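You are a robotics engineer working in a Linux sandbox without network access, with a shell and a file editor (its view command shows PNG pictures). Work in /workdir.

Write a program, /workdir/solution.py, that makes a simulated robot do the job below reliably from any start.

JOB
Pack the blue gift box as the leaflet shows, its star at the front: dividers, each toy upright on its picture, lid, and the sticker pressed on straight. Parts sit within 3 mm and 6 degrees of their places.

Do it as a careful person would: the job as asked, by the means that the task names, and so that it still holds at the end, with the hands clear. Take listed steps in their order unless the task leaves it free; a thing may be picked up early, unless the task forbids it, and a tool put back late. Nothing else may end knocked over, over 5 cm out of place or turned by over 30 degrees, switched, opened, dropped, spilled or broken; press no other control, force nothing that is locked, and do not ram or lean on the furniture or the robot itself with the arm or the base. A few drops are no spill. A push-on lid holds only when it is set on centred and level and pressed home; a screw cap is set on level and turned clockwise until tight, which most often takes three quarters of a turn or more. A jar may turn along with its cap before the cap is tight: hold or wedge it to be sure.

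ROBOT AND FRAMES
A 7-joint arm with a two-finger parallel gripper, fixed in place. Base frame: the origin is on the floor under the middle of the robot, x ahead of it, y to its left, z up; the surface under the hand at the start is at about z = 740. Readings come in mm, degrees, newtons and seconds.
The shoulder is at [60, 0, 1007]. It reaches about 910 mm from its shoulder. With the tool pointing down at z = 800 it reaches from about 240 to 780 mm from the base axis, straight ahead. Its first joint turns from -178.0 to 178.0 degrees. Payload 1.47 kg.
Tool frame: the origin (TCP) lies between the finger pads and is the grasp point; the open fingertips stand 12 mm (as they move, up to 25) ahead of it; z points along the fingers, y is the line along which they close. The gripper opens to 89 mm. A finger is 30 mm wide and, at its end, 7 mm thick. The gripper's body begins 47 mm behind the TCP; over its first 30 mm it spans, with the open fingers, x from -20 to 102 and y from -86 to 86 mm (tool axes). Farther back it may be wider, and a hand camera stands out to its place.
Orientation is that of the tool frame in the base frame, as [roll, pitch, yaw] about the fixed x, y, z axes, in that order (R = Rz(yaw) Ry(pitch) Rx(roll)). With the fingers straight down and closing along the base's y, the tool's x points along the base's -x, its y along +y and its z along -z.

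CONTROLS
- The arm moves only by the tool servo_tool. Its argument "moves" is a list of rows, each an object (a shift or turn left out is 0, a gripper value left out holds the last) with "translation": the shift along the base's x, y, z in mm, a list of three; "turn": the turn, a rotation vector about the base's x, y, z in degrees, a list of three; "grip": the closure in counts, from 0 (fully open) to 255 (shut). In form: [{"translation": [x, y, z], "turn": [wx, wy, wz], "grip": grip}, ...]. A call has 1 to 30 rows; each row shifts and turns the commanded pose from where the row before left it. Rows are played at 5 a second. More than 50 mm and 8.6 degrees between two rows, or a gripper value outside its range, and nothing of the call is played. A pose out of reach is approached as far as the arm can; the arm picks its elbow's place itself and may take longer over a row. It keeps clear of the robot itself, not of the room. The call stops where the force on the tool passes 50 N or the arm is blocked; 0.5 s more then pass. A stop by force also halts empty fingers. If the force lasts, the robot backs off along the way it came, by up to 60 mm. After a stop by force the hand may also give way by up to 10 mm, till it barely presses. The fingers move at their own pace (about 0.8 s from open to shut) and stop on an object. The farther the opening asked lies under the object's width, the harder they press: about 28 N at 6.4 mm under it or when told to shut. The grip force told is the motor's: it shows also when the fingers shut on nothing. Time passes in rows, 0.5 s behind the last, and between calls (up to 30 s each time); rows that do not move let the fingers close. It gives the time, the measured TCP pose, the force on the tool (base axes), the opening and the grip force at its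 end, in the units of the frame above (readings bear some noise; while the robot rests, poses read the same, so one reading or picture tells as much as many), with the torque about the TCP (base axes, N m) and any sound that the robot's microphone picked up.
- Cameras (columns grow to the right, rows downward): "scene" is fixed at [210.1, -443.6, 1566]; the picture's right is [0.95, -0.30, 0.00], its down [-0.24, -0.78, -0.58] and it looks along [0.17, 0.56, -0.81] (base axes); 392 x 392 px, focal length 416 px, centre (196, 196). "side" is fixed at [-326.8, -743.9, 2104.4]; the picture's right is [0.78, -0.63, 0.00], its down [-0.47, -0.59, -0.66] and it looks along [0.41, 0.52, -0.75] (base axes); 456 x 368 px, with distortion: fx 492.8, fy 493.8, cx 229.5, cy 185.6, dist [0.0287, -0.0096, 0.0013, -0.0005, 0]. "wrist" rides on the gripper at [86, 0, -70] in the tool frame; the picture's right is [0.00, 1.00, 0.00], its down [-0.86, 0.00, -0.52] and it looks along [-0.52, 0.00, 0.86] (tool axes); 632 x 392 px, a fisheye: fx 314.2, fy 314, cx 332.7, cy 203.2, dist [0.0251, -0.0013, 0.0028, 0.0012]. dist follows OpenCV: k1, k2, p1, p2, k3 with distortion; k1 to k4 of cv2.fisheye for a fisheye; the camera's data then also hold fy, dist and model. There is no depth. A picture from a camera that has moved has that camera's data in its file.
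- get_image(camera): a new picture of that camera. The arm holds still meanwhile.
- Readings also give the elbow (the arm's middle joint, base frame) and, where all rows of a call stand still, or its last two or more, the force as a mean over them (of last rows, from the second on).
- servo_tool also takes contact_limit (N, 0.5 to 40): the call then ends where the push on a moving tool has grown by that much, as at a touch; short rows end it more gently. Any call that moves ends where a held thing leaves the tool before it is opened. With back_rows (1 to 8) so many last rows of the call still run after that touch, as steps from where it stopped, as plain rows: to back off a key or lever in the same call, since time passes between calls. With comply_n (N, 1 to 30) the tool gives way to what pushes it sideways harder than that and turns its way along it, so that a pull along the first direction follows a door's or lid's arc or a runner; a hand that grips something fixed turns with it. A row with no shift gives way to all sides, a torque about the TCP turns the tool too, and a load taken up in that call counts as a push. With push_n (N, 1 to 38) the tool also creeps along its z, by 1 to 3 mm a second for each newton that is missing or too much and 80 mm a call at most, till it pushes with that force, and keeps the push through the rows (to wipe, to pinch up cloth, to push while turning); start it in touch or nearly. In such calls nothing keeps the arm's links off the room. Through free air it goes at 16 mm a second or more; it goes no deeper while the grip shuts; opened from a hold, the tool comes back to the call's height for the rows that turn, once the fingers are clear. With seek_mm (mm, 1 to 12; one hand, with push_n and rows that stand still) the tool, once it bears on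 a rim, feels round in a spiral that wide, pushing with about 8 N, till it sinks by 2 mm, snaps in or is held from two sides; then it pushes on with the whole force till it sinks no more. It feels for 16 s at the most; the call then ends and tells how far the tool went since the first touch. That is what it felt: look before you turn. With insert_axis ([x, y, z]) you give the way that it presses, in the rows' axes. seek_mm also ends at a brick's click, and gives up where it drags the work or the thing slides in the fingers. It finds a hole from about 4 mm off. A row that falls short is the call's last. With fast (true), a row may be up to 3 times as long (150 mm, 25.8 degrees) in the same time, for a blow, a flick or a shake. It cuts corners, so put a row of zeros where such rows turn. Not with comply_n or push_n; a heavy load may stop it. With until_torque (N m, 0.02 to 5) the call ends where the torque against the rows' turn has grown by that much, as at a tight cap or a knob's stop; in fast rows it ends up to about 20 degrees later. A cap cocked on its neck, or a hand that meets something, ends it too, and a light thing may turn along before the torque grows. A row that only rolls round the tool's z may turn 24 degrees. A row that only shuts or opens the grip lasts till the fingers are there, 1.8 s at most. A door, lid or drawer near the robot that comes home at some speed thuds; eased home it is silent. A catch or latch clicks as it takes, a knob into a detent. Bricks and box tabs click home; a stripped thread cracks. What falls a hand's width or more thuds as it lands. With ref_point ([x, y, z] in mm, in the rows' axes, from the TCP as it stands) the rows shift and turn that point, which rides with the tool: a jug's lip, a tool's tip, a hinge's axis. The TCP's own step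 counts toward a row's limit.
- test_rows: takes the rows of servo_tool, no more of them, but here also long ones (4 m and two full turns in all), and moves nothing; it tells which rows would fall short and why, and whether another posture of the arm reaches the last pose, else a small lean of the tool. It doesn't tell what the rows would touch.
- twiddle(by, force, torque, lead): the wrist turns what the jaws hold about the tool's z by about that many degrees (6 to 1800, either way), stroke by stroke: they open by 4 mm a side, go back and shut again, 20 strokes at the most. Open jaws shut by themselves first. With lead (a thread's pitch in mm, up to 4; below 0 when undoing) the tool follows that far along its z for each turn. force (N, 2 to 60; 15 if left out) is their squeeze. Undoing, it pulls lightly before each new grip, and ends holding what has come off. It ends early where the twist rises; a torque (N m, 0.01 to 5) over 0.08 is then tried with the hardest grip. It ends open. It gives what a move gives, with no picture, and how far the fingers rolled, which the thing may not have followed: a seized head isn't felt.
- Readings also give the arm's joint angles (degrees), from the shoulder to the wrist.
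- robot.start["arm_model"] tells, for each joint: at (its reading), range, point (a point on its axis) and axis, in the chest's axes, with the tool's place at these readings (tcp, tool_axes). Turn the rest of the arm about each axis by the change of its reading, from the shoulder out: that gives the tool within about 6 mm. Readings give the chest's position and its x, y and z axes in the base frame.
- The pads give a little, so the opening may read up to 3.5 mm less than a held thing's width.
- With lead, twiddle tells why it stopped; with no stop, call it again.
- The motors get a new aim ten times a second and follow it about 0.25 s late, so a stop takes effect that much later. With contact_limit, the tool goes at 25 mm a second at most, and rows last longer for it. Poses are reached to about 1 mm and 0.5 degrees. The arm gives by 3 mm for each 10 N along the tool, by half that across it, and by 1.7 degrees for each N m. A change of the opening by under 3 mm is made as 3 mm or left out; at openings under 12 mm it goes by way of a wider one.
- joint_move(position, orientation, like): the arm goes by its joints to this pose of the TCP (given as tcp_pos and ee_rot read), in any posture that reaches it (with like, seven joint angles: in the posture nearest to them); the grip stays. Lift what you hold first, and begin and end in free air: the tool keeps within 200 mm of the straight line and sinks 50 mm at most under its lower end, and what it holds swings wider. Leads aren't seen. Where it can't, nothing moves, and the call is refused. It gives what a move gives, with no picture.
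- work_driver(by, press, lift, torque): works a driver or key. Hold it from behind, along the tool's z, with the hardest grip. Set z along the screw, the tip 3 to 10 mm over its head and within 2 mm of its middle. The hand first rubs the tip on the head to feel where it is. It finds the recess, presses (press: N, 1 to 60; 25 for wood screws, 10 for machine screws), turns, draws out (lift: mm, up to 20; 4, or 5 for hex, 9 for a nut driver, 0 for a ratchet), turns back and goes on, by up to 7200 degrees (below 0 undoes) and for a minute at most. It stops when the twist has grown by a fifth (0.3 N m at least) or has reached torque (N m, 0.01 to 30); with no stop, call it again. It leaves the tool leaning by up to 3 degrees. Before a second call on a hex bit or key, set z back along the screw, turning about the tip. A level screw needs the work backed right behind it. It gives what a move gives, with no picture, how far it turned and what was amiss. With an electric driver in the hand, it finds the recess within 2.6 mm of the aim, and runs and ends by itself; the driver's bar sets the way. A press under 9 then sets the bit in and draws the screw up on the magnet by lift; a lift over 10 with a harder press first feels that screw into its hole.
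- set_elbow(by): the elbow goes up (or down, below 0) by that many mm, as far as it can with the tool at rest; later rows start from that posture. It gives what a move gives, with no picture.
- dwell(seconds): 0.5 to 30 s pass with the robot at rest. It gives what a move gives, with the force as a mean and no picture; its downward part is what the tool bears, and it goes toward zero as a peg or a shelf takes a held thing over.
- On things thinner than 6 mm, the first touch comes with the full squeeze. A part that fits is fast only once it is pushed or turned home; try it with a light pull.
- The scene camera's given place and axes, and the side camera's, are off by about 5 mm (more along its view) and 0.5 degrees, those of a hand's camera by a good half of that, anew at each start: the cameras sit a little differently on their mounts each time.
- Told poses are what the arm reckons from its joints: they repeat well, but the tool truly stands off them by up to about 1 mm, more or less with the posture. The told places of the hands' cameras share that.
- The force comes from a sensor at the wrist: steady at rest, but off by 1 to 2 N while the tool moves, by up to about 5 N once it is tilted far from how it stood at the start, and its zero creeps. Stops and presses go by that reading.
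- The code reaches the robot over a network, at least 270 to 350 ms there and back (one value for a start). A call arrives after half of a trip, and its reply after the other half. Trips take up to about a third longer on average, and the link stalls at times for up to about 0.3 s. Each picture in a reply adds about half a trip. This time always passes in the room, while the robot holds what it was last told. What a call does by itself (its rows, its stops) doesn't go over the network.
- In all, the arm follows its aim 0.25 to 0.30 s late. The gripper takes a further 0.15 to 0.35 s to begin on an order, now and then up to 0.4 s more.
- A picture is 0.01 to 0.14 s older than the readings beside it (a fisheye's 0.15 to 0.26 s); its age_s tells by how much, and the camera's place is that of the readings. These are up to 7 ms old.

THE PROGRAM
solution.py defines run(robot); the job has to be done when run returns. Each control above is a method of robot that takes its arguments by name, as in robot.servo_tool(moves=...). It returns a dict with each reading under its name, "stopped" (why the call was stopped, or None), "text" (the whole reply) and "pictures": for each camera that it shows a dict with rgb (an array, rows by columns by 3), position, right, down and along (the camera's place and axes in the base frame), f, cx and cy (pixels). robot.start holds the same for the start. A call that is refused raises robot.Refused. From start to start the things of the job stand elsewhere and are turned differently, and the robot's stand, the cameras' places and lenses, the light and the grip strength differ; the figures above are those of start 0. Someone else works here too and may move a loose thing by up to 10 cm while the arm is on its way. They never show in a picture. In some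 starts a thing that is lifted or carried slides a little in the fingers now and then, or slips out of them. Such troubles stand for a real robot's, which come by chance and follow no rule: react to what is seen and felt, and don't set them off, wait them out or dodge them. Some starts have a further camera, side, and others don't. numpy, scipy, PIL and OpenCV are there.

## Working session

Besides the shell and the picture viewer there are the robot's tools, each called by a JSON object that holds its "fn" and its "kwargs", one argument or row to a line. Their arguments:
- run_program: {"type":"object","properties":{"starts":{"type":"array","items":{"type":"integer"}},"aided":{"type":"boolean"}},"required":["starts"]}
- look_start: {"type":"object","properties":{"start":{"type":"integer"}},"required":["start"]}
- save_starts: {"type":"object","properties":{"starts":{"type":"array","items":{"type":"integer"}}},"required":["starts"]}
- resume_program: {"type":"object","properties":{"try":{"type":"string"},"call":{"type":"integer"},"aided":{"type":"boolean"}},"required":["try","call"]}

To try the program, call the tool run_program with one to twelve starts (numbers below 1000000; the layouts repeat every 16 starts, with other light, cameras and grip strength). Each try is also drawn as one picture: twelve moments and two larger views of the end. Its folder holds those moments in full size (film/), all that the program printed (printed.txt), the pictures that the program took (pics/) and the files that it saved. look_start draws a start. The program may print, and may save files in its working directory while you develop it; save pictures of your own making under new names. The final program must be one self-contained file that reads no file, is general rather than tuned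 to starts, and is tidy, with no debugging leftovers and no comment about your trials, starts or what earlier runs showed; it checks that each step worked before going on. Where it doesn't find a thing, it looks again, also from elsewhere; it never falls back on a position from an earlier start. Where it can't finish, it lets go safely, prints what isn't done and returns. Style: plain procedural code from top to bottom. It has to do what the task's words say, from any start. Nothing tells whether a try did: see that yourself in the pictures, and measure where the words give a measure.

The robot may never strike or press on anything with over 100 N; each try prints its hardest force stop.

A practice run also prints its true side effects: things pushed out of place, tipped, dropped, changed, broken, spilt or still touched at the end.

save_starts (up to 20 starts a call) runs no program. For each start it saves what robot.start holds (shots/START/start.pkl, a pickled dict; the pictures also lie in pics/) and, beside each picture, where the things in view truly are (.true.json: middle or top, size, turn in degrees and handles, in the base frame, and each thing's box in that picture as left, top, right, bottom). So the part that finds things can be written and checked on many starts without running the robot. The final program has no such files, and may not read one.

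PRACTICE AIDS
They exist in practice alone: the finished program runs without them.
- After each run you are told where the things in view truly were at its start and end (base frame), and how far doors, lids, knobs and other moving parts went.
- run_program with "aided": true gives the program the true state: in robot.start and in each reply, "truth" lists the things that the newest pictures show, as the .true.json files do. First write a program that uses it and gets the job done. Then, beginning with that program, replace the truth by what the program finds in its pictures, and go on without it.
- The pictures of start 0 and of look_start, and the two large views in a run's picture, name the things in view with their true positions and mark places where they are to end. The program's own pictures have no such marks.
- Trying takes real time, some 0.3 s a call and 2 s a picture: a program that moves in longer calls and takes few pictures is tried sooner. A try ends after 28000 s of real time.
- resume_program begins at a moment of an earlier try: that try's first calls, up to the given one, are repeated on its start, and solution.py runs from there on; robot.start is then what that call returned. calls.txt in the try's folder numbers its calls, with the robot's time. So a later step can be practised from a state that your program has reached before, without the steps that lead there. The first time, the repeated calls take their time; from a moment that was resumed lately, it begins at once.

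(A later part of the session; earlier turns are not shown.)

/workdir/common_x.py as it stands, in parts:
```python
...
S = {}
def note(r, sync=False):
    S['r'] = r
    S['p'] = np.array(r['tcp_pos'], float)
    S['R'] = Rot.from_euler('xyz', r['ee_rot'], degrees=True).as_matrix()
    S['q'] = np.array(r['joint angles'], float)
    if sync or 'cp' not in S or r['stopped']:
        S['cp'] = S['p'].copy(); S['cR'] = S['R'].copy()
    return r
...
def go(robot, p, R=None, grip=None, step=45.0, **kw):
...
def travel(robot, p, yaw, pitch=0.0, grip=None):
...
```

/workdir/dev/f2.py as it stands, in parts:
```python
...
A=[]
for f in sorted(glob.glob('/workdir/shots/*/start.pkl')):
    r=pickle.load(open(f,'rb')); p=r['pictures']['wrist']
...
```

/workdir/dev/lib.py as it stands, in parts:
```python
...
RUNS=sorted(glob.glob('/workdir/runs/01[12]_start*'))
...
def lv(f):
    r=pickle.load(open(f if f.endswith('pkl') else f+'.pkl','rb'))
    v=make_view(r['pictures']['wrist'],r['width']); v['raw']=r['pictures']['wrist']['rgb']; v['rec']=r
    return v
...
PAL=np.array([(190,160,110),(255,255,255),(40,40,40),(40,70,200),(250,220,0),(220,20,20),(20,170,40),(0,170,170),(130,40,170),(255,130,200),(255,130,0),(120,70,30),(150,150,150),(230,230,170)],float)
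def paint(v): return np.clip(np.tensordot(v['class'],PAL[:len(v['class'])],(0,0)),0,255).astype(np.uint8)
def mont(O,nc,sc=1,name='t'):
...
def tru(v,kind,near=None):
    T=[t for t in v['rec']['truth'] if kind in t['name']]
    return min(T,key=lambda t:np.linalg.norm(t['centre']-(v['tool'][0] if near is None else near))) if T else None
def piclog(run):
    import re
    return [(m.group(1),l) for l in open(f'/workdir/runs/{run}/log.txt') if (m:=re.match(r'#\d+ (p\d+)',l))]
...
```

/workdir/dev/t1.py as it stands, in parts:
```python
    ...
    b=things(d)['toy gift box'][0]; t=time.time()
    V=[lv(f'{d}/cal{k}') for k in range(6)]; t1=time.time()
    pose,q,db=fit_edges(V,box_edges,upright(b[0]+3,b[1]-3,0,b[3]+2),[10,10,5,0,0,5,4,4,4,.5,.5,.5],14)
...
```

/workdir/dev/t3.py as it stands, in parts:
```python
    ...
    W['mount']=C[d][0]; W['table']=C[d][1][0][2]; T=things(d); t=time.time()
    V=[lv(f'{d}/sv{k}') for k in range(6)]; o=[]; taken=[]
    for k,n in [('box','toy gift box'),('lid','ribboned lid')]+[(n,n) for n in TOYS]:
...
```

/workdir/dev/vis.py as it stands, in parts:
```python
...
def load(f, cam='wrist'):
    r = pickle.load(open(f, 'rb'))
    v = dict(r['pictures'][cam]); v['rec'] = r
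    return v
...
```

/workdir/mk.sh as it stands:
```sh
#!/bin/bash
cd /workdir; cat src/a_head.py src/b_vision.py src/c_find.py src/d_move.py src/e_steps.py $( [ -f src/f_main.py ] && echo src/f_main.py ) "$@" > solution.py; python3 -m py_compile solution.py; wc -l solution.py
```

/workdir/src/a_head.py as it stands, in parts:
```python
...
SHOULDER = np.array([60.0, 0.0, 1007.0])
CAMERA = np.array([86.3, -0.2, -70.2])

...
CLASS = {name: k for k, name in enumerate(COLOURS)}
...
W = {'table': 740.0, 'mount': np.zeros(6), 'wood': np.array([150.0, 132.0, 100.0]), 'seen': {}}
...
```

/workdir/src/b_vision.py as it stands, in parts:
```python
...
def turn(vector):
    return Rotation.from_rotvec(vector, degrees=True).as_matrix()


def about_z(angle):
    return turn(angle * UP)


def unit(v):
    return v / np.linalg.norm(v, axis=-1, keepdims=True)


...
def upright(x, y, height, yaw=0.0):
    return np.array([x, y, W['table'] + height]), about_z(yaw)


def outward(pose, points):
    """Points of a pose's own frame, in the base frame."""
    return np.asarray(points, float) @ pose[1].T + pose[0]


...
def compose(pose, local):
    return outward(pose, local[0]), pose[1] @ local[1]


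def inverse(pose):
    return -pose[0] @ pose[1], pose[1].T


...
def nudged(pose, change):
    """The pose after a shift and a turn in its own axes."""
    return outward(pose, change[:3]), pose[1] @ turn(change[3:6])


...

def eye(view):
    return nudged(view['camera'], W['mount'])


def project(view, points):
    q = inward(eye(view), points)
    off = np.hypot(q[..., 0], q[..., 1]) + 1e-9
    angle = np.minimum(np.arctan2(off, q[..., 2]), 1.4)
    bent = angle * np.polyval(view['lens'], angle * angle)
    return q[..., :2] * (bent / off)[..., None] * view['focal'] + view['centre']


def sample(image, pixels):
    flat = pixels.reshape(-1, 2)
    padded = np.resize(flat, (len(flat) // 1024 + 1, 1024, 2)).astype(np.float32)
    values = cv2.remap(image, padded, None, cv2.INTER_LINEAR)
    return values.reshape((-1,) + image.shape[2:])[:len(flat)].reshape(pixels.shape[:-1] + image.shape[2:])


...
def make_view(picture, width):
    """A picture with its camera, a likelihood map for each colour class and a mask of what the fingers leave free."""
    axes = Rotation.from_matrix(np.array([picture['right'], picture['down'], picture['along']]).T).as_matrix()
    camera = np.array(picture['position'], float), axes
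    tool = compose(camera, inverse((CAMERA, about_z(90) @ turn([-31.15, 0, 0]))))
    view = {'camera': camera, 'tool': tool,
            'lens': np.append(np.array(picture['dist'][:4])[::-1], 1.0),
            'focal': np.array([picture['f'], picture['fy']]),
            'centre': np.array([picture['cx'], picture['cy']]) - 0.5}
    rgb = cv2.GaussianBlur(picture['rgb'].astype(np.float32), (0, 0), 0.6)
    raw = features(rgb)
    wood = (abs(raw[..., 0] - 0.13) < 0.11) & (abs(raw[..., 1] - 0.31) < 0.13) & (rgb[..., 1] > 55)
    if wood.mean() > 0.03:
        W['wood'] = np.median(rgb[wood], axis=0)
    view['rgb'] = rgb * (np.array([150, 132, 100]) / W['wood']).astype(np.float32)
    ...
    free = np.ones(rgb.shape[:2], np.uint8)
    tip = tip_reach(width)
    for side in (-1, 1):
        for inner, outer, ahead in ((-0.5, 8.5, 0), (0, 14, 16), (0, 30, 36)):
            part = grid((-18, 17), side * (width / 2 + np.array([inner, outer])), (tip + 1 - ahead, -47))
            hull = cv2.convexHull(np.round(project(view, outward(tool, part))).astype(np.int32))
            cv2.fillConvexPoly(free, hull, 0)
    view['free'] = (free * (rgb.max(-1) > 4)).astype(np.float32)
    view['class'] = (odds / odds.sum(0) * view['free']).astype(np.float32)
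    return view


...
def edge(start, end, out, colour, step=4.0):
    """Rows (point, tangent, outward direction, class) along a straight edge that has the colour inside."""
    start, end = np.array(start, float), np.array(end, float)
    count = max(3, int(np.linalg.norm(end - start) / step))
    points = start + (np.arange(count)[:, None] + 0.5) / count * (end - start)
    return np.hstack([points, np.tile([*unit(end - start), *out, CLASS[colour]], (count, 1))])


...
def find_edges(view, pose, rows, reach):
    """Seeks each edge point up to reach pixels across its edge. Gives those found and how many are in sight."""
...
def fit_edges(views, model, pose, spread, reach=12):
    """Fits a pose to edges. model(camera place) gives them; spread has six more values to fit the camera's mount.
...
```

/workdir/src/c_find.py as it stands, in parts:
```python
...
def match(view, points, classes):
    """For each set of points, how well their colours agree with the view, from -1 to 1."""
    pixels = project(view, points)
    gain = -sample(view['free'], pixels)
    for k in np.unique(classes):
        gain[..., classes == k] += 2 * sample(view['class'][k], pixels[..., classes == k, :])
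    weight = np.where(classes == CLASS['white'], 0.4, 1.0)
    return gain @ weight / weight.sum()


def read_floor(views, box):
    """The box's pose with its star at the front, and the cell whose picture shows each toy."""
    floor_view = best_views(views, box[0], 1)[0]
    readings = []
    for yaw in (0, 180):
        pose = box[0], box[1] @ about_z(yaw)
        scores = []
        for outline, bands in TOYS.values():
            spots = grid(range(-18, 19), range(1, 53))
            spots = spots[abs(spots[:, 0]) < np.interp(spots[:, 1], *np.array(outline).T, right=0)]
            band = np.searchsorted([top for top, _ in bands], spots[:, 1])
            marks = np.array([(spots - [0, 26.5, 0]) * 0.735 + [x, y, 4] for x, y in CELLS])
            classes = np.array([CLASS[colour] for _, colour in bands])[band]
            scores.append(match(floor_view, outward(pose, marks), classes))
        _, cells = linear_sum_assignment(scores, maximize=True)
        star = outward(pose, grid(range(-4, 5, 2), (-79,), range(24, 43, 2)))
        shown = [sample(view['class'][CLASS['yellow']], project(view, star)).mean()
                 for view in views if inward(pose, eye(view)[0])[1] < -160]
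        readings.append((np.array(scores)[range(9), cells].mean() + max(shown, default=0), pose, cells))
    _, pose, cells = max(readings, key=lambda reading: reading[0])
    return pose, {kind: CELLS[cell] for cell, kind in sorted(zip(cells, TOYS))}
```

```bash
cd /workdir/dev; cat > f3.py <<'E'
from lib import *
for run in ['017_start1','017_start2','017_start4']:
    A=[]
    for n,l in piclog(run):
        r=pickle.load(open(f'/workdir/runs/{run}/{n}.pkl','rb')); p=r['pictures']['wrist']
        tool=r['p'],r['R']
        ax=Rotation.from_matrix(np.array([p['right'],p['down'],p['along']]).T).as_matrix()
        c=compose(inverse(tool),(np.array(p['position']),ax))
        if 'take' in l: A.append(np.r_[c[0],Rotation.from_matrix((about_z(90)@turn([-31.15,0,0])).T@c[1]).as_rotvec(degrees=True)])
    A=np.array(A); print(run,len(A),A.mean(0),A.std(0))
print(A); print(p['position'],p['right'])
E
python3 f3.py
```

```text
017_start1 14 [ 85.94  -0.06 -70.3   -0.05  -0.04   0.02] [0.27 0.48 0.14 0.03 0.06 0.05]
017_start2 15 [ 86.54  -0.03 -70.32   0.    -0.     0.02] [0.32 0.39 0.18 0.04 0.03 0.03]
017_start4 14 [ 86.16  -0.29 -70.21   0.03   0.03  -0.03] [0.28 0.33 0.19 0.03 0.03 0.04]
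[[ 86.71  -0.48 -70.43   0.08   0.05  -0.04]
 [ 86.41  -0.41 -70.27   0.06   0.08  -0.03]
 [ 86.68  -0.14 -70.17   0.04   0.07   0.02]
 [ 86.48  -0.2  -70.17   0.01   0.02   0.01]
 [ 85.87  -0.34 -70.3    0.07  -0.    -0.09]
 [ 86.    -0.43 -70.25   0.03   0.01   0.  ]
 [ 85.87  -0.25 -70.5    0.07   0.02   0.01]
 [ 85.86   0.28 -70.     0.03  -0.01  -0.09]
 [ 85.99  -0.36 -70.25   0.07   0.03  -0.01]
 [ 86.02  -0.97 -70.45   0.01   0.03  -0.06]
 [ 86.01  -0.57 -69.75  -0.01   0.03  -0.09]
 [ 86.1    0.43 -70.15  -0.03  -0.03  -0.03]
 [ 86.1   -0.34 -70.15  -0.01   0.02  -0.  ]
 [ 86.1   -0.26 -70.06   0.02   0.04  -0.03]]
[ 170.3  595.1 1008.2] [0.81 0.59 0.  ]
```

```bash
cd /workdir; cat common_x.py > solution.py; cat >> solution.py <<'E'
def run(robot):
    r = note(robot.start)
    B = [t for t in r['truth'] if t['name']=='toy gift box'][0]['centre']
    travel(robot, [B[0]-60, B[1], 880], 180.0)
    out=[]
    def rec(r):
        p=robot.get_image(camera='wrist')['pictures']['wrist']
        out.append(dict(cmd=S['cp'].copy(), p=S['p'], R=S['R'], q=S['q'], pic=p))
    for k in range(4): rec(note(robot.dwell(seconds=1)))
    for d in [(0.3,0,0)]*6+[(-0.3,0,0)]*6+[(0,0.3,0)]*6+[(0,-0.3,0)]*6+[(0,0,-4)]*3+[(0,0,4)]*3:
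        rec(go(robot, S['cp']+d))
    pickle.dump(out,open('out.pkl','wb'))
E
```

```text
(no output)
```

{"fn": "run_program", "kwargs": {
  "starts": [0],
  "aided": true
}}

```text
start 0: the program ran to its end; ended at 67 s after 70 calls; force stops 0; side effects: none; picture: runs/023_start0/film.png
truly, at the start (base frame, mm): toy gift box middle [479.0, 163.0, 771.0], turned -89.0 degrees; long divider middle [356.0, 451.0, 763.0], turned -77.0 degrees; short divider middle [323.0, 444.0, 763.0], turned -77.0 degrees; long divider middle [423.0, 466.0, 763.0], turned -77.0 degrees; short divider middle [390.0, 459.0, 763.0], turned -77.0 degrees; wooden skittle middle [333.0, -241.0, 766.0], turned -172.0 degrees; wooden tree middle [415.0, -26.0, 766.0], turned -120.0 degrees; wooden rocket middle [562.0, -111.0, 766.0], turned -168.0 degrees; wooden bell middle [590.0, 23.0, 766.0], turned 13.0 degrees; wooden lighthouse middle [356.0, 197.0, 766.0], turned 69.0 degrees; wooden toadstool middle [279.0, 25.0, 766.0], turned -101.0 degrees; wooden drum middle [290.0, 252.0, 763.0], turned -27.0 degrees; wooden cupcake middle [349.0, 280.0, 766.0], turned -160.0 degrees; wooden tower middle [391.0, -210.0, 766.0], turned -69.0 degrees; ribboned lid middle [547.0, 405.0, 762.0], turned -90.0 degrees; gift sticker middle [610.0, -116.0, 816.0], turned -96.0 degrees
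truly, at the end (base frame, mm): toy gift box middle [479.0, 163.0, 771.0], turned -89.0 degrees; long divider middle [356.0, 451.0, 763.0], turned -77.0 degrees; short divider middle [323.0, 444.0, 763.0], turned -77.0 degrees; long divider middle [423.0, 466.0, 763.0], turned -77.0 degrees; short divider middle [390.0, 459.0, 763.0], turned -77.0 degrees; wooden skittle middle [333.0, -241.0, 766.0], turned -172.0 degrees; wooden tree middle [415.0, -26.0, 766.0], turned -120.0 degrees; wooden rocket middle [562.0, -111.0, 766.0], turned -168.0 degrees; wooden bell middle [590.0, 23.0, 766.0], turned 13.0 degrees; wooden lighthouse middle [356.0, 197.0, 766.0], turned 69.0 degrees; wooden toadstool middle [279.0, 25.0, 766.0], turned -101.0 degrees; wooden drum middle [290.0, 252.0, 763.0], turned -27.0 degrees; wooden cupcake middle [349.0, 280.0, 766.0], turned -160.0 degrees; wooden tower middle [391.0, -210.0, 766.0], turned -69.0 degrees; ribboned lid middle [547.0, 405.0, 762.0], turned -90.0 degrees; gift sticker middle [610.0, -116.0, 816.0], turned -96.0 degrees
```

```bash
cd /workdir/dev; cat > f4.py <<'E'
from lib import *
O=pickle.load(open('/workdir/runs/023_start0/out.pkl','rb'))
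v0=make_view(O[0]['pic'],88.8)
box,q,_=fit_edges([v0],box_edges,upright(479,163,0,-89),(15,15,5,0,0,8),20); print(box[0],q)
for o in O:
    v=make_view(o['pic'],88.8)
    b,q,_=fit_edges([v],box_edges,box,(15,15,0,0,0,8),4)
    cam=np.array(o['pic']['position'])-O[0]['pic']['position']
    print('cmd',o['cmd']-O[0]['cmd'],'tcp',o['p']-O[0]['p'],'cam',cam,'tool',v['tool'][0]-v0['tool'][0],'box',(b[0]-box[0])[:2], o['q'][:4])
E
python3 f4.py
```

```text
[477.19 164.09 745.21] 1.0
cmd [0. 0. 0.] tcp [0. 0. 0.] cam [0. 0. 0.] tool [0. 0. 0.] box [ 0. -0.] [ 24.3  -6.9   0.  140.1]
cmd [0. 0. 0.] tcp [0. 0. 0.] cam [0. 0. 0.] tool [-0.  0. -0.] box [0.01 0.  ] [ 24.3  -6.9   0.  140.1]
cmd [0. 0. 0.] tcp [0. 0. 0.] cam [0. 0. 0.] tool [-0.  0. -0.] box [0. 0.] [ 24.3  -6.9   0.  140.1]
cmd [0. 0. 0.] tcp [0. 0. 0.] cam [0. 0. 0.] tool [-0.  0. -0.] box [-0.  0.] [ 24.3  -6.9   0.  140.1]
cmd [0.3 0.  0. ] tcp [0. 0. 0.] cam [0. 0. 0.] tool [0. 0. 0.] box [-0.   -0.01] [ 24.3  -6.9   0.  140.1]
cmd [0.6 0.  0. ] tcp [ 1.1 -0.4  0.1] cam [ 0.8 -0.6 -0.1] tool [ 0.8  -0.64 -0.1 ] box [-0.16 -0.33] [ 24.2  -6.7   0.  140. ]
cmd [0.9 0.  0. ] tcp [ 1.  -0.4  0.1] cam [ 0.7 -0.5 -0.1] tool [ 0.7  -0.55 -0.1 ] box [-0.23 -0.27] [ 24.2  -6.7   0.  140. ]
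cmd [1.2 0.  0. ] tcp [ 1.  -0.4  0.1] cam [ 0.7 -0.5 -0.1] tool [ 0.7  -0.55 -0.1 ] box [-0.23 -0.27] [ 24.2  -6.7   0.  140. ]
cmd [1.5 0.  0. ] tcp [2.2 0.5 0.1] cam [2.  0.3 0. ] tool [ 2.   0.3 -0. ] box [-0.25 -0.08] [ 24.2  -6.5   0.  139.7]
cmd [1.8 0.  0. ] tcp [2.2 0.5 0.1] cam [2.  0.3 0. ] tool [ 2.   0.3 -0. ] box [-0.21 -0.04] [ 24.2  -6.5   0.  139.7]
cmd [1.5 0.  0. ] tcp [2.2 0.5 0.1] cam [2.  0.3 0. ] tool [ 2.   0.3 -0. ] box [-0.2  -0.03] [ 24.2  -6.5   0.  139.7]
cmd [1.2 0.  0. ] tcp [1.1 0.7 0.1] cam [1.1 0.1 0. ] tool [ 1.12  0.05 -0.02] box [-0.17 -0.49] [ 24.3  -6.6   0.1 139.9]
cmd [0.9 0.  0. ] tcp [1.2 0.4 0.1] cam [1.1 0.1 0. ] tool [ 1.11  0.05 -0.01] box [-0.24 -0.39] [ 24.2  -6.6   0.  139.9]
cmd [0.6 0.  0. ] tcp [1.2 0.4 0.1] cam [1.1 0.1 0. ] tool [ 1.11  0.05 -0.01] box [-0.25 -0.38] [ 24.2  -6.6   0.  139.9]
cmd [0.3 0.  0. ] tcp [ 0.1 -0.2  0. ] cam [ 0.  -0.6  0. ] tool [-0.01 -0.63  0.01] box [-0.12 -0.34] [ 24.2  -6.9   0.  140.2]
cmd [0. 0. 0.] tcp [ 0.1 -0.2  0.1] cam [ 0.  -0.6  0. ] tool [-0.01 -0.63  0.01] box [-0.15 -0.36] [ 24.2  -6.9   0.  140.2]
cmd [0.  0.3 0. ] tcp [0.2 0.6 0.3] cam [ 0.5  0.5 -0.1] tool [ 0.49  0.48 -0.09] box [ 0.11 -0.26] [ 24.3  -6.8   0.1 140. ]
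cmd [0.  0.6 0. ] tcp [0.3 0.5 0.3] cam [ 0.5  0.5 -0.1] tool [ 0.49  0.49 -0.09] box [ 0.12 -0.2 ] [ 24.3  -6.8   0.1 140. ]
cmd [0.  0.9 0. ] tcp [0.3 0.5 0.2] cam [ 0.5  0.5 -0.1] tool [ 0.49  0.49 -0.09] box [ 0.12 -0.2 ] [ 24.3  -6.8   0.1 140. ]
cmd [0.  1.2 0. ] tcp [0.3 0.5 0.3] cam [ 0.5  0.4 -0.1] tool [ 0.49  0.39 -0.09] box [ 0.12 -0.29] [ 24.3  -6.8   0.1 140. ]
cmd [0.  1.5 0. ] tcp [0.5 1.8 0.1] cam [0.6 1.3 0. ] tool [0.6  1.28 0.  ] box [-0.19 -0.41] [ 24.3  -6.6   0.2 139.9]
cmd [0.  1.8 0. ] tcp [0.6 1.7 0.1] cam [0.6 1.3 0. ] tool [0.6  1.28 0.  ] box [-0.18 -0.36] [ 24.3  -6.6   0.2 139.9]
cmd [0.  1.5 0. ] tcp [0.6 1.7 0. ] cam [0.6 1.3 0. ] tool [0.6  1.28 0.  ] box [-0.17 -0.36] [ 24.3  -6.6   0.2 139.9]
cmd [0.  1.2 0. ] tcp [0.6 1.7 0. ] cam [0.6 1.3 0. ] tool [0.6  1.28 0.  ] box [-0.17 -0.36] [ 24.3  -6.6   0.2 139.9]
cmd [0.  0.9 0. ] tcp [ 0.5  0.8 -0.1] cam [ 0.3  0.7 -0.1] tool [ 0.29  0.64 -0.09] box [ 0.02 -0.26] [ 24.3  -6.8   0.1 140. ]
cmd [0.  0.6 0. ] tcp [ 0.5  1.  -0.1] cam [ 0.3  0.7 -0.1] tool [ 0.29  0.64 -0.09] box [-0.01 -0.3 ] [ 24.3  -6.8   0.1 140. ]
cmd [0.  0.3 0. ] tcp [ 0.5  1.  -0.1] cam [ 0.3  0.7 -0.1] tool [ 0.29  0.64 -0.09] box [-0.01 -0.3 ] [ 24.3  -6.8   0.1 140. ]
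cmd [0. 0. 0.] tcp [-0.2 -0.3  0.1] cam [-0.1 -0.3  0. ] tool [-0.09 -0.31 -0.01] box [-0.11 -0.25] [ 24.2  -6.9   0.1 140.2]
cmd [ 0.  0. -4.] tcp [ 0.2  0.1 -3.9] cam [-0.1 -0.2 -4.2] tool [-0.11 -0.23 -4.19] box [-0.19 -0.27] [ 24.2  -6.4   0.1 140.4]
cmd [ 0.  0. -8.] tcp [ 0.2  0.3 -8.3] cam [ 0.2 -0.1 -8. ] tool [ 0.2  -0.13 -8.  ] box [-0.23 -0.22] [ 24.2  -5.9   0.1 140.6]
cmd [  0.   0. -12.] tcp [  0.3   0.2 -12.3] cam [  0.3   0.  -12. ] tool [  0.28   0.   -11.98] box [-0.22 -0.12] [ 24.2  -5.4   0.1 140.9]
cmd [ 0.  0. -8.] tcp [-0.1  0.1 -7.4] cam [ 0.  -0.1 -7.7] tool [ 0.01 -0.11 -7.71] box [-0.04 -0.09] [ 24.2  -6.    0.1 140.7]
cmd [ 0.  0. -4.] tcp [ 0.1  0.1 -4.6] cam [ 0.4  0.  -4.5] tool [ 0.41 -0.01 -4.51] box [ 0.11 -0.14] [ 24.2  -6.4   0.1 140.5]
cmd [0. 0. 0.] tcp [-0.2 -0.2 -0.3] cam [ 0.  -0.3 -0.5] tool [ 0.01 -0.33 -0.51] box [ 0.11 -0.26] [ 24.1  -6.9   0.2 140.2]
```

```bash
cd /workdir; cp -r src src_bak1; python3 - <<'E'
import re
a=open('src/a_head.py').read()
a=a.replace("CAMERA = np.array([86.3, -0.2, -70.2])","CAMERA = np.array([86.2, 0.0, -70.25]), Rotation.from_euler('ZX', [90, -31.15], True).as_matrix()")
open('src/a_head.py','w').write(a)
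b=open('src/b_vision.py').read()
b=b.replace("""def eye(view):
    return nudged(view['camera'], W['mount'])
""","""def eye(view):
    return compose(nudged(view['tool'], W['mount']), CAMERA)
""")
b=b.replace("""    camera = np.array(picture['position'], float), axes
    tool = compose(camera, inverse((CAMERA, about_z(90) @ turn([-31.15, 0, 0]))))
    view = {'camera': camera, 'tool': tool,
""","""    tool = compose((np.array(picture['position'], float), axes), inverse(CAMERA))
    view = {'tool': tool,
""")
b=b.replace("view['class'] = (odds / odds.sum(0) * view['free']).astype(np.float32)","view['class'] = (odds / odds.sum(0)).astype(np.float32)")
open('src/b_vision.py','w').write(b)
c=open('src/c_find.py').read()
c=c.replace("""    gain = -sample(view['free'], pixels)
    for k in np.unique(classes):
        gain[..., classes == k] += 2 * sample(view['class'][k], pixels[..., classes == k, :])
    weight = np.where(classes == CLASS['white'], 0.4, 1.0)
    return gain @ weight / weight.sum()
""","""    gain = np.full(pixels.shape[:-1], -1.0)
    for k in np.unique(classes):
        gain[..., classes == k] += 2 * sample(view['class'][k], pixels[..., classes == k, :])
    weight = np.where(classes == CLASS['white'], 0.4, 1.0)
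    return gain * sample(view['free'], pixels) @ weight / weight.sum()
""")
c=c.replace("shown = [sample(view['class'][CLASS['yellow']], project(view, star)).mean()","shown = [sample(view['class'][CLASS['yellow']] * view['free'], project(view, star)).mean()")
open('src/c_find.py','w').write(c)
l=open('dev/lib.py').read()
l=l.replace("np.tensordot(v['class'],","np.tensordot(v['class']*v['free'],")
open('dev/lib.py','w').write(l)
E
cd dev; cat > f5.py <<'E'
from lib import *
from scipy.optimize import least_squares
def finger_edges(P,w):
    rows=[]
    for s in (-1,1):
        y=s*w/2
        rows+=[edge((15,y+s*2.5,P[0]),(15,y+s*6,P[0]),(1,0,1),'dark',0.5),
               edge((11,y+s*P[1],P[2]),(-11,y+s*P[1],P[2]),(0,-s,1),'dark',2),
               edge((-P[3],y+s*P[1],8),(-P[3],y+s*P[1],-14),(-1,-s,0),'dark',2),
               edge((15,y+s*P[4],10),(15,y+s*P[4],1),(1,s,0),'dark',1)]
    return rows
P=np.array([12.2,0,11.7,14.5,7.])
V=[]
for f in sorted(glob.glob('/workdir/shots/*/start.pkl')):
    r=pickle.load(open(f,'rb')); v=make_view(r['pictures']['wrist'],88.8); v['free'][:]=1; v['f']=f
    v['class']=v['class'][:3]; V.append(v)
for it in range(4):
    M=[];Rz=[]
    for v in V:
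        W['mount']=np.zeros(6)
        E=finger_edges(P,88.8)
        _,q,d=fit_edges([v],lambda c:np.vstack(E),v['tool'],(0,0,0,0,0,0,4,4,4,0,0,0.5),24)
        res=[]
        for e in E:
            pts,px,n,_=find_edges(v,v['tool'],e,2)
            res.append(np.median(((px-project(v,outward(v['tool'],pts)))*n).sum(1)) if len(pts)>2 else np.nan)
        M.append(np.r_[W['mount'],q]); Rz.append(res)
    M=np.array(M);Rz=np.array(Rz); ok=M[:,6]>0.6
    print(P,ok.sum(),'mean',M[ok].mean(0),'sd',M[ok].std(0)); print('  res',np.nanmean(Rz[ok],0),np.nanstd(Rz[ok],0), d)
    # shift model: apply mean mount and mean residual
    W['mount']=M[ok,:6].mean(0)*[1,0,1,0,0,0]; v=V[0]; mr=np.nanmean(Rz[ok],0)
    E=finger_edges(P,88.8); T=[]
    for e,m in zip(E,mr):
        p=outward(v['tool'],e[:,:3]); px=project(v,p); t=unit(project(v,p+.2*e[:,3:6]@v['tool'][1].T)-px); n=t[:,::-1]*[1,-1]
        n*=np.sign(((project(v,p+.2*e[:,6:9]@v['tool'][1].T)-px)*n).sum(1))[:,None]; T.append((px+m*n,n))
    W['mount']=np.zeros(6)
    P=least_squares(lambda P:np.concatenate([((project(v,outward(v['tool'],e[:,:3]))-px)*n).sum(1) for e,(px,n) in zip(finger_edges(P,88.8),T)]+[0.3*(P-[12.2,0,11.7,14.5,7.])]),P).x
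print(np.sort(M[:,6])[:20]); print([V[i]['f'][15:19] for i in np.argsort(M[:,6])[:10]])
E
python3 f5.py
```

```text
[12.2  0.  11.7 14.5  7. ] 75 mean [-0.13  0.17  2.12  0.    0.   -0.04  0.78] sd [2.18 1.64 3.16 0.   0.   0.28 0.09]
  res [-0.47  0.38  0.    1.31 -0.49  0.3   0.02  1.16] [0.38 0.3  0.39 0.46 0.6  0.29 0.29 0.53] [0.16 0.11 0.19 0.15]
[ 9.96  0.38 10.54 15.25  7.64] 76 mean [ 0.03  0.18 -0.01  0.    0.   -0.07  0.91] sd [2.21 1.65 3.19 0.   0.   0.34 0.08]
  res [-0.04  0.08  0.    0.06 -0.02  0.04 -0.07  0.02] [0.12 0.31 0.37 0.14 0.22 0.09 0.13 0.32] [0.11 0.08 0.14 0.13]
[ 9.92  0.37 10.59 15.22  7.63] 76 mean [ 0.01  0.18  0.01  0.    0.   -0.07  0.91] sd [2.21 1.65 3.19 0.   0.   0.34 0.09]
  res [ 0.01  0.03  0.03  0.04  0.03 -0.   -0.04 -0.  ] [0.11 0.31 0.38 0.14 0.24 0.09 0.13 0.31] [0.11 0.08 0.14 0.13]
[ 9.92  0.37 10.59 15.22  7.63] 76 mean [ 0.01  0.18  0.01  0.    0.   -0.07  0.91] sd [2.21 1.65 3.19 0.   0.   0.34 0.09]
  res [ 0.01  0.02  0.03  0.03  0.04 -0.   -0.04 -0.01] [0.11 0.31 0.38 0.14 0.24 0.09 0.13 0.31] [0.11 0.08 0.14 0.13]
[0.62 0.71 0.72 0.74 0.75 0.76 0.78 0.8  0.8  0.82 0.82 0.82 0.82 0.82 0.83 0.83 0.84 0.84 0.84 0.86]
['108/', '101/', '128/', '112/', '124/', '105/', '144/', '146/', '5/st', '136/']
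```

```bash
cd /workdir/dev; cat > f6.py <<'E'
from lib import *
def finger_edges(P,w=88.8):
    rows=[]
    for s in (-1,1):
        y=s*w/2
        rows+=[edge((15,y+s*2.5,P[0]),(15,y+s*6,P[0]),(1,0,1),'dark',0.5),
               edge((11,y+s*P[1],P[2]),(-11,y+s*P[1],P[2]),(0,-s,1),'dark',2),
               edge((-P[3],y+s*P[1],8),(-P[3],y+s*P[1],-14),(-1,-s,0),'dark',2),
               edge((15,y+s*P[4],9),(15,y+s*P[4],1),(1,s,0),'dark',1)]
    return np.vstack(rows)
P=[9.92,0.37,10.59,15.22,7.63]
D=[]
for d in RUNS+sorted(glob.glob('/workdir/runs/017*')):
    W['mount']=np.zeros(6)
    if '017' in d: V=[lv(f'{d}/p{k:03d}') for k in range(6,12)]; SV=[lv(f'{d}/p{k:03d}') for k in range(6)]
    else: V=[lv(f'{d}/cal{k}') for k in range(6)]; SV=[lv(f'{d}/sv{k}') for k in range(6)]
    t=tru(V[0],'gift box'); b0=upright(*t['centre'][:2],0,t['yaw'])
    b,q,_=fit_edges(V,box_edges,b0,(15,15,5,0,0,5,4,4,4,.5,.5,.5),16); m1=W['mount'].copy()
    W['mount']=np.zeros(6)
    U=[dict(v,free=np.ones_like(v['free']),tool=(np.zeros(3),np.eye(3))) for v in SV]
    _,q2,_=fit_edges(U,lambda c:finger_edges(P),U[0]['tool'],(0,0,0,0,0,0,4,4,4,0,0,0.5),24); m2=W['mount'].copy()
    b3,q3,_=fit_edges(V,box_edges,b0,(15,15,5,0,0,5,0,0,0,.5,.5,.3),16); m3=W['mount'].copy()
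    print(d[-12:],'box',m1,round(q,2),'z',b[0][2].round(1),'| fing',m2[[0,1,2,5]],round(q2,2),'| both',m3[3:],round(q3,2),'z',b3[0][2].round(1), (b3[0]-b0[0])[:2])
    D.append(m1-m2)
D=np.array(D); print(D.mean(0),D.std(0))
E
python3 f6.py
```

```text
/011_start17 box [ 1.22  0.72 -1.47 -0.15 -0.14  0.09] 0.9 z 739.4 | fing [ 0.56  1.05 -1.68 -0.  ] 0.97 | both [-0.04  0.09  0.12] 0.9 z 739.4 [-1.23 -0.86]
/011_start19 box [-4.59 -3.44  2.63 -0.14 -0.02  0.24] 0.97 z 740.0 | fing [-4.42 -3.3   2.32  0.04] 0.99 | both [-0.09 -0.05  0.25] 0.97 z 740.3 [ 0.27 -0.21]
/011_start22 box [-0.43  2.63 -0.14  0.24  0.05 -0.22] 0.94 z 739.7 | fing [-0.59  1.94 -0.52  0.18] 0.93 | both [ 0.01  0.12 -0.21] 0.94 z 739.9 [-0.95  0.15]
/012_start21 box [-1.32 -1.53  2.05  0.    0.27  0.16] 0.97 z 739.9 | fing [-1.72 -1.21  1.77 -0.1 ] 1.0 | both [0.1  0.43 0.16] 0.96 z 740.1 [-0.35 -0.37]
/012_start23 box [-1.27  0.42  3.03  0.15  0.02  0.39] 0.97 z 740.9 | fing [-2.1   0.18  3.02  0.16] 0.97 | both [0.09 0.29 0.44] 0.94 z 740.9 [0.22 0.78]
/012_start24 box [-2.59  2.47 -0.71 -0.19 -0.03  0.13] 0.96 z 740.3 | fing [-2.78  2.81 -0.79 -0.24] 0.95 | both [-0.07  0.05  0.11] 0.96 z 740.3 [ 0.92 -0.72]
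/012_start25 box [ 1.73  3.62 -1.66 -0.25 -0.08  0.37] 0.98 z 739.9 | fing [ 1.71  3.92 -1.47  0.02] 0.99 | both [-0.15 -0.07  0.35] 0.96 z 739.8 [ 0.11 -0.32]
/012_start31 box [ 0.67  2.08 -4.44 -0.07 -0.15 -0.15] 0.96 z 740.1 | fing [ 0.15  1.91 -4.61 -0.08] 0.95 | both [-0.13  0.04 -0.11] 0.96 z 740.1 [-0.94  0.07]
/012_start33 box [-1.6  -1.19  3.93 -0.13  0.18  0.4 ] 0.95 z 739.2 | fing [-1.74 -0.95  3.31  0.05] 0.96 | both [-0.05  0.25  0.4 ] 0.94 z 739.6 [-0.03  0.16]
s/017_start1 box [-1.71  2.64  4.56  0.14  0.01 -0.74] 0.91 z 739.6 | fing [-1.66  2.69  4.48 -0.14] 0.95 | both [ 0.12  0.   -0.62] 0.91 z 739.7 [-1.44 -0.84]
s/017_start2 box [ 0.54 -2.6  -4.98  0.36 -0.33 -0.3 ] 0.9 z 740.3 | fing [-0.31 -2.69 -5.23 -0.17] 0.94 | both [ 0.31 -0.07 -0.24] 0.89 z 740.1 [-0.11  0.42]
s/017_start3 box [-3.05  0.48  4.86 -0.11 -0.44 -0.19] 0.87 z 739.4 | fing [-3.58  0.83  4.4  -0.12] 1.0 | both [-0.02 -0.23 -0.1 ] 0.86 z 739.4 [-1.95  1.14]
s/017_start4 box [ 4.99  3.8   0.25 -0.07  0.22 -0.11] 0.9 z 739.5 | fing [ 4.17  3.71 -0.58 -0.14] 0.98 | both [-0.14  0.54 -0.01] 0.89 z 739.8 [-0.23  0.22]
[ 0.38 -0.06  0.27 -0.02 -0.03  0.05] [0.34 0.3  0.26 0.18 0.19 0.29]
```

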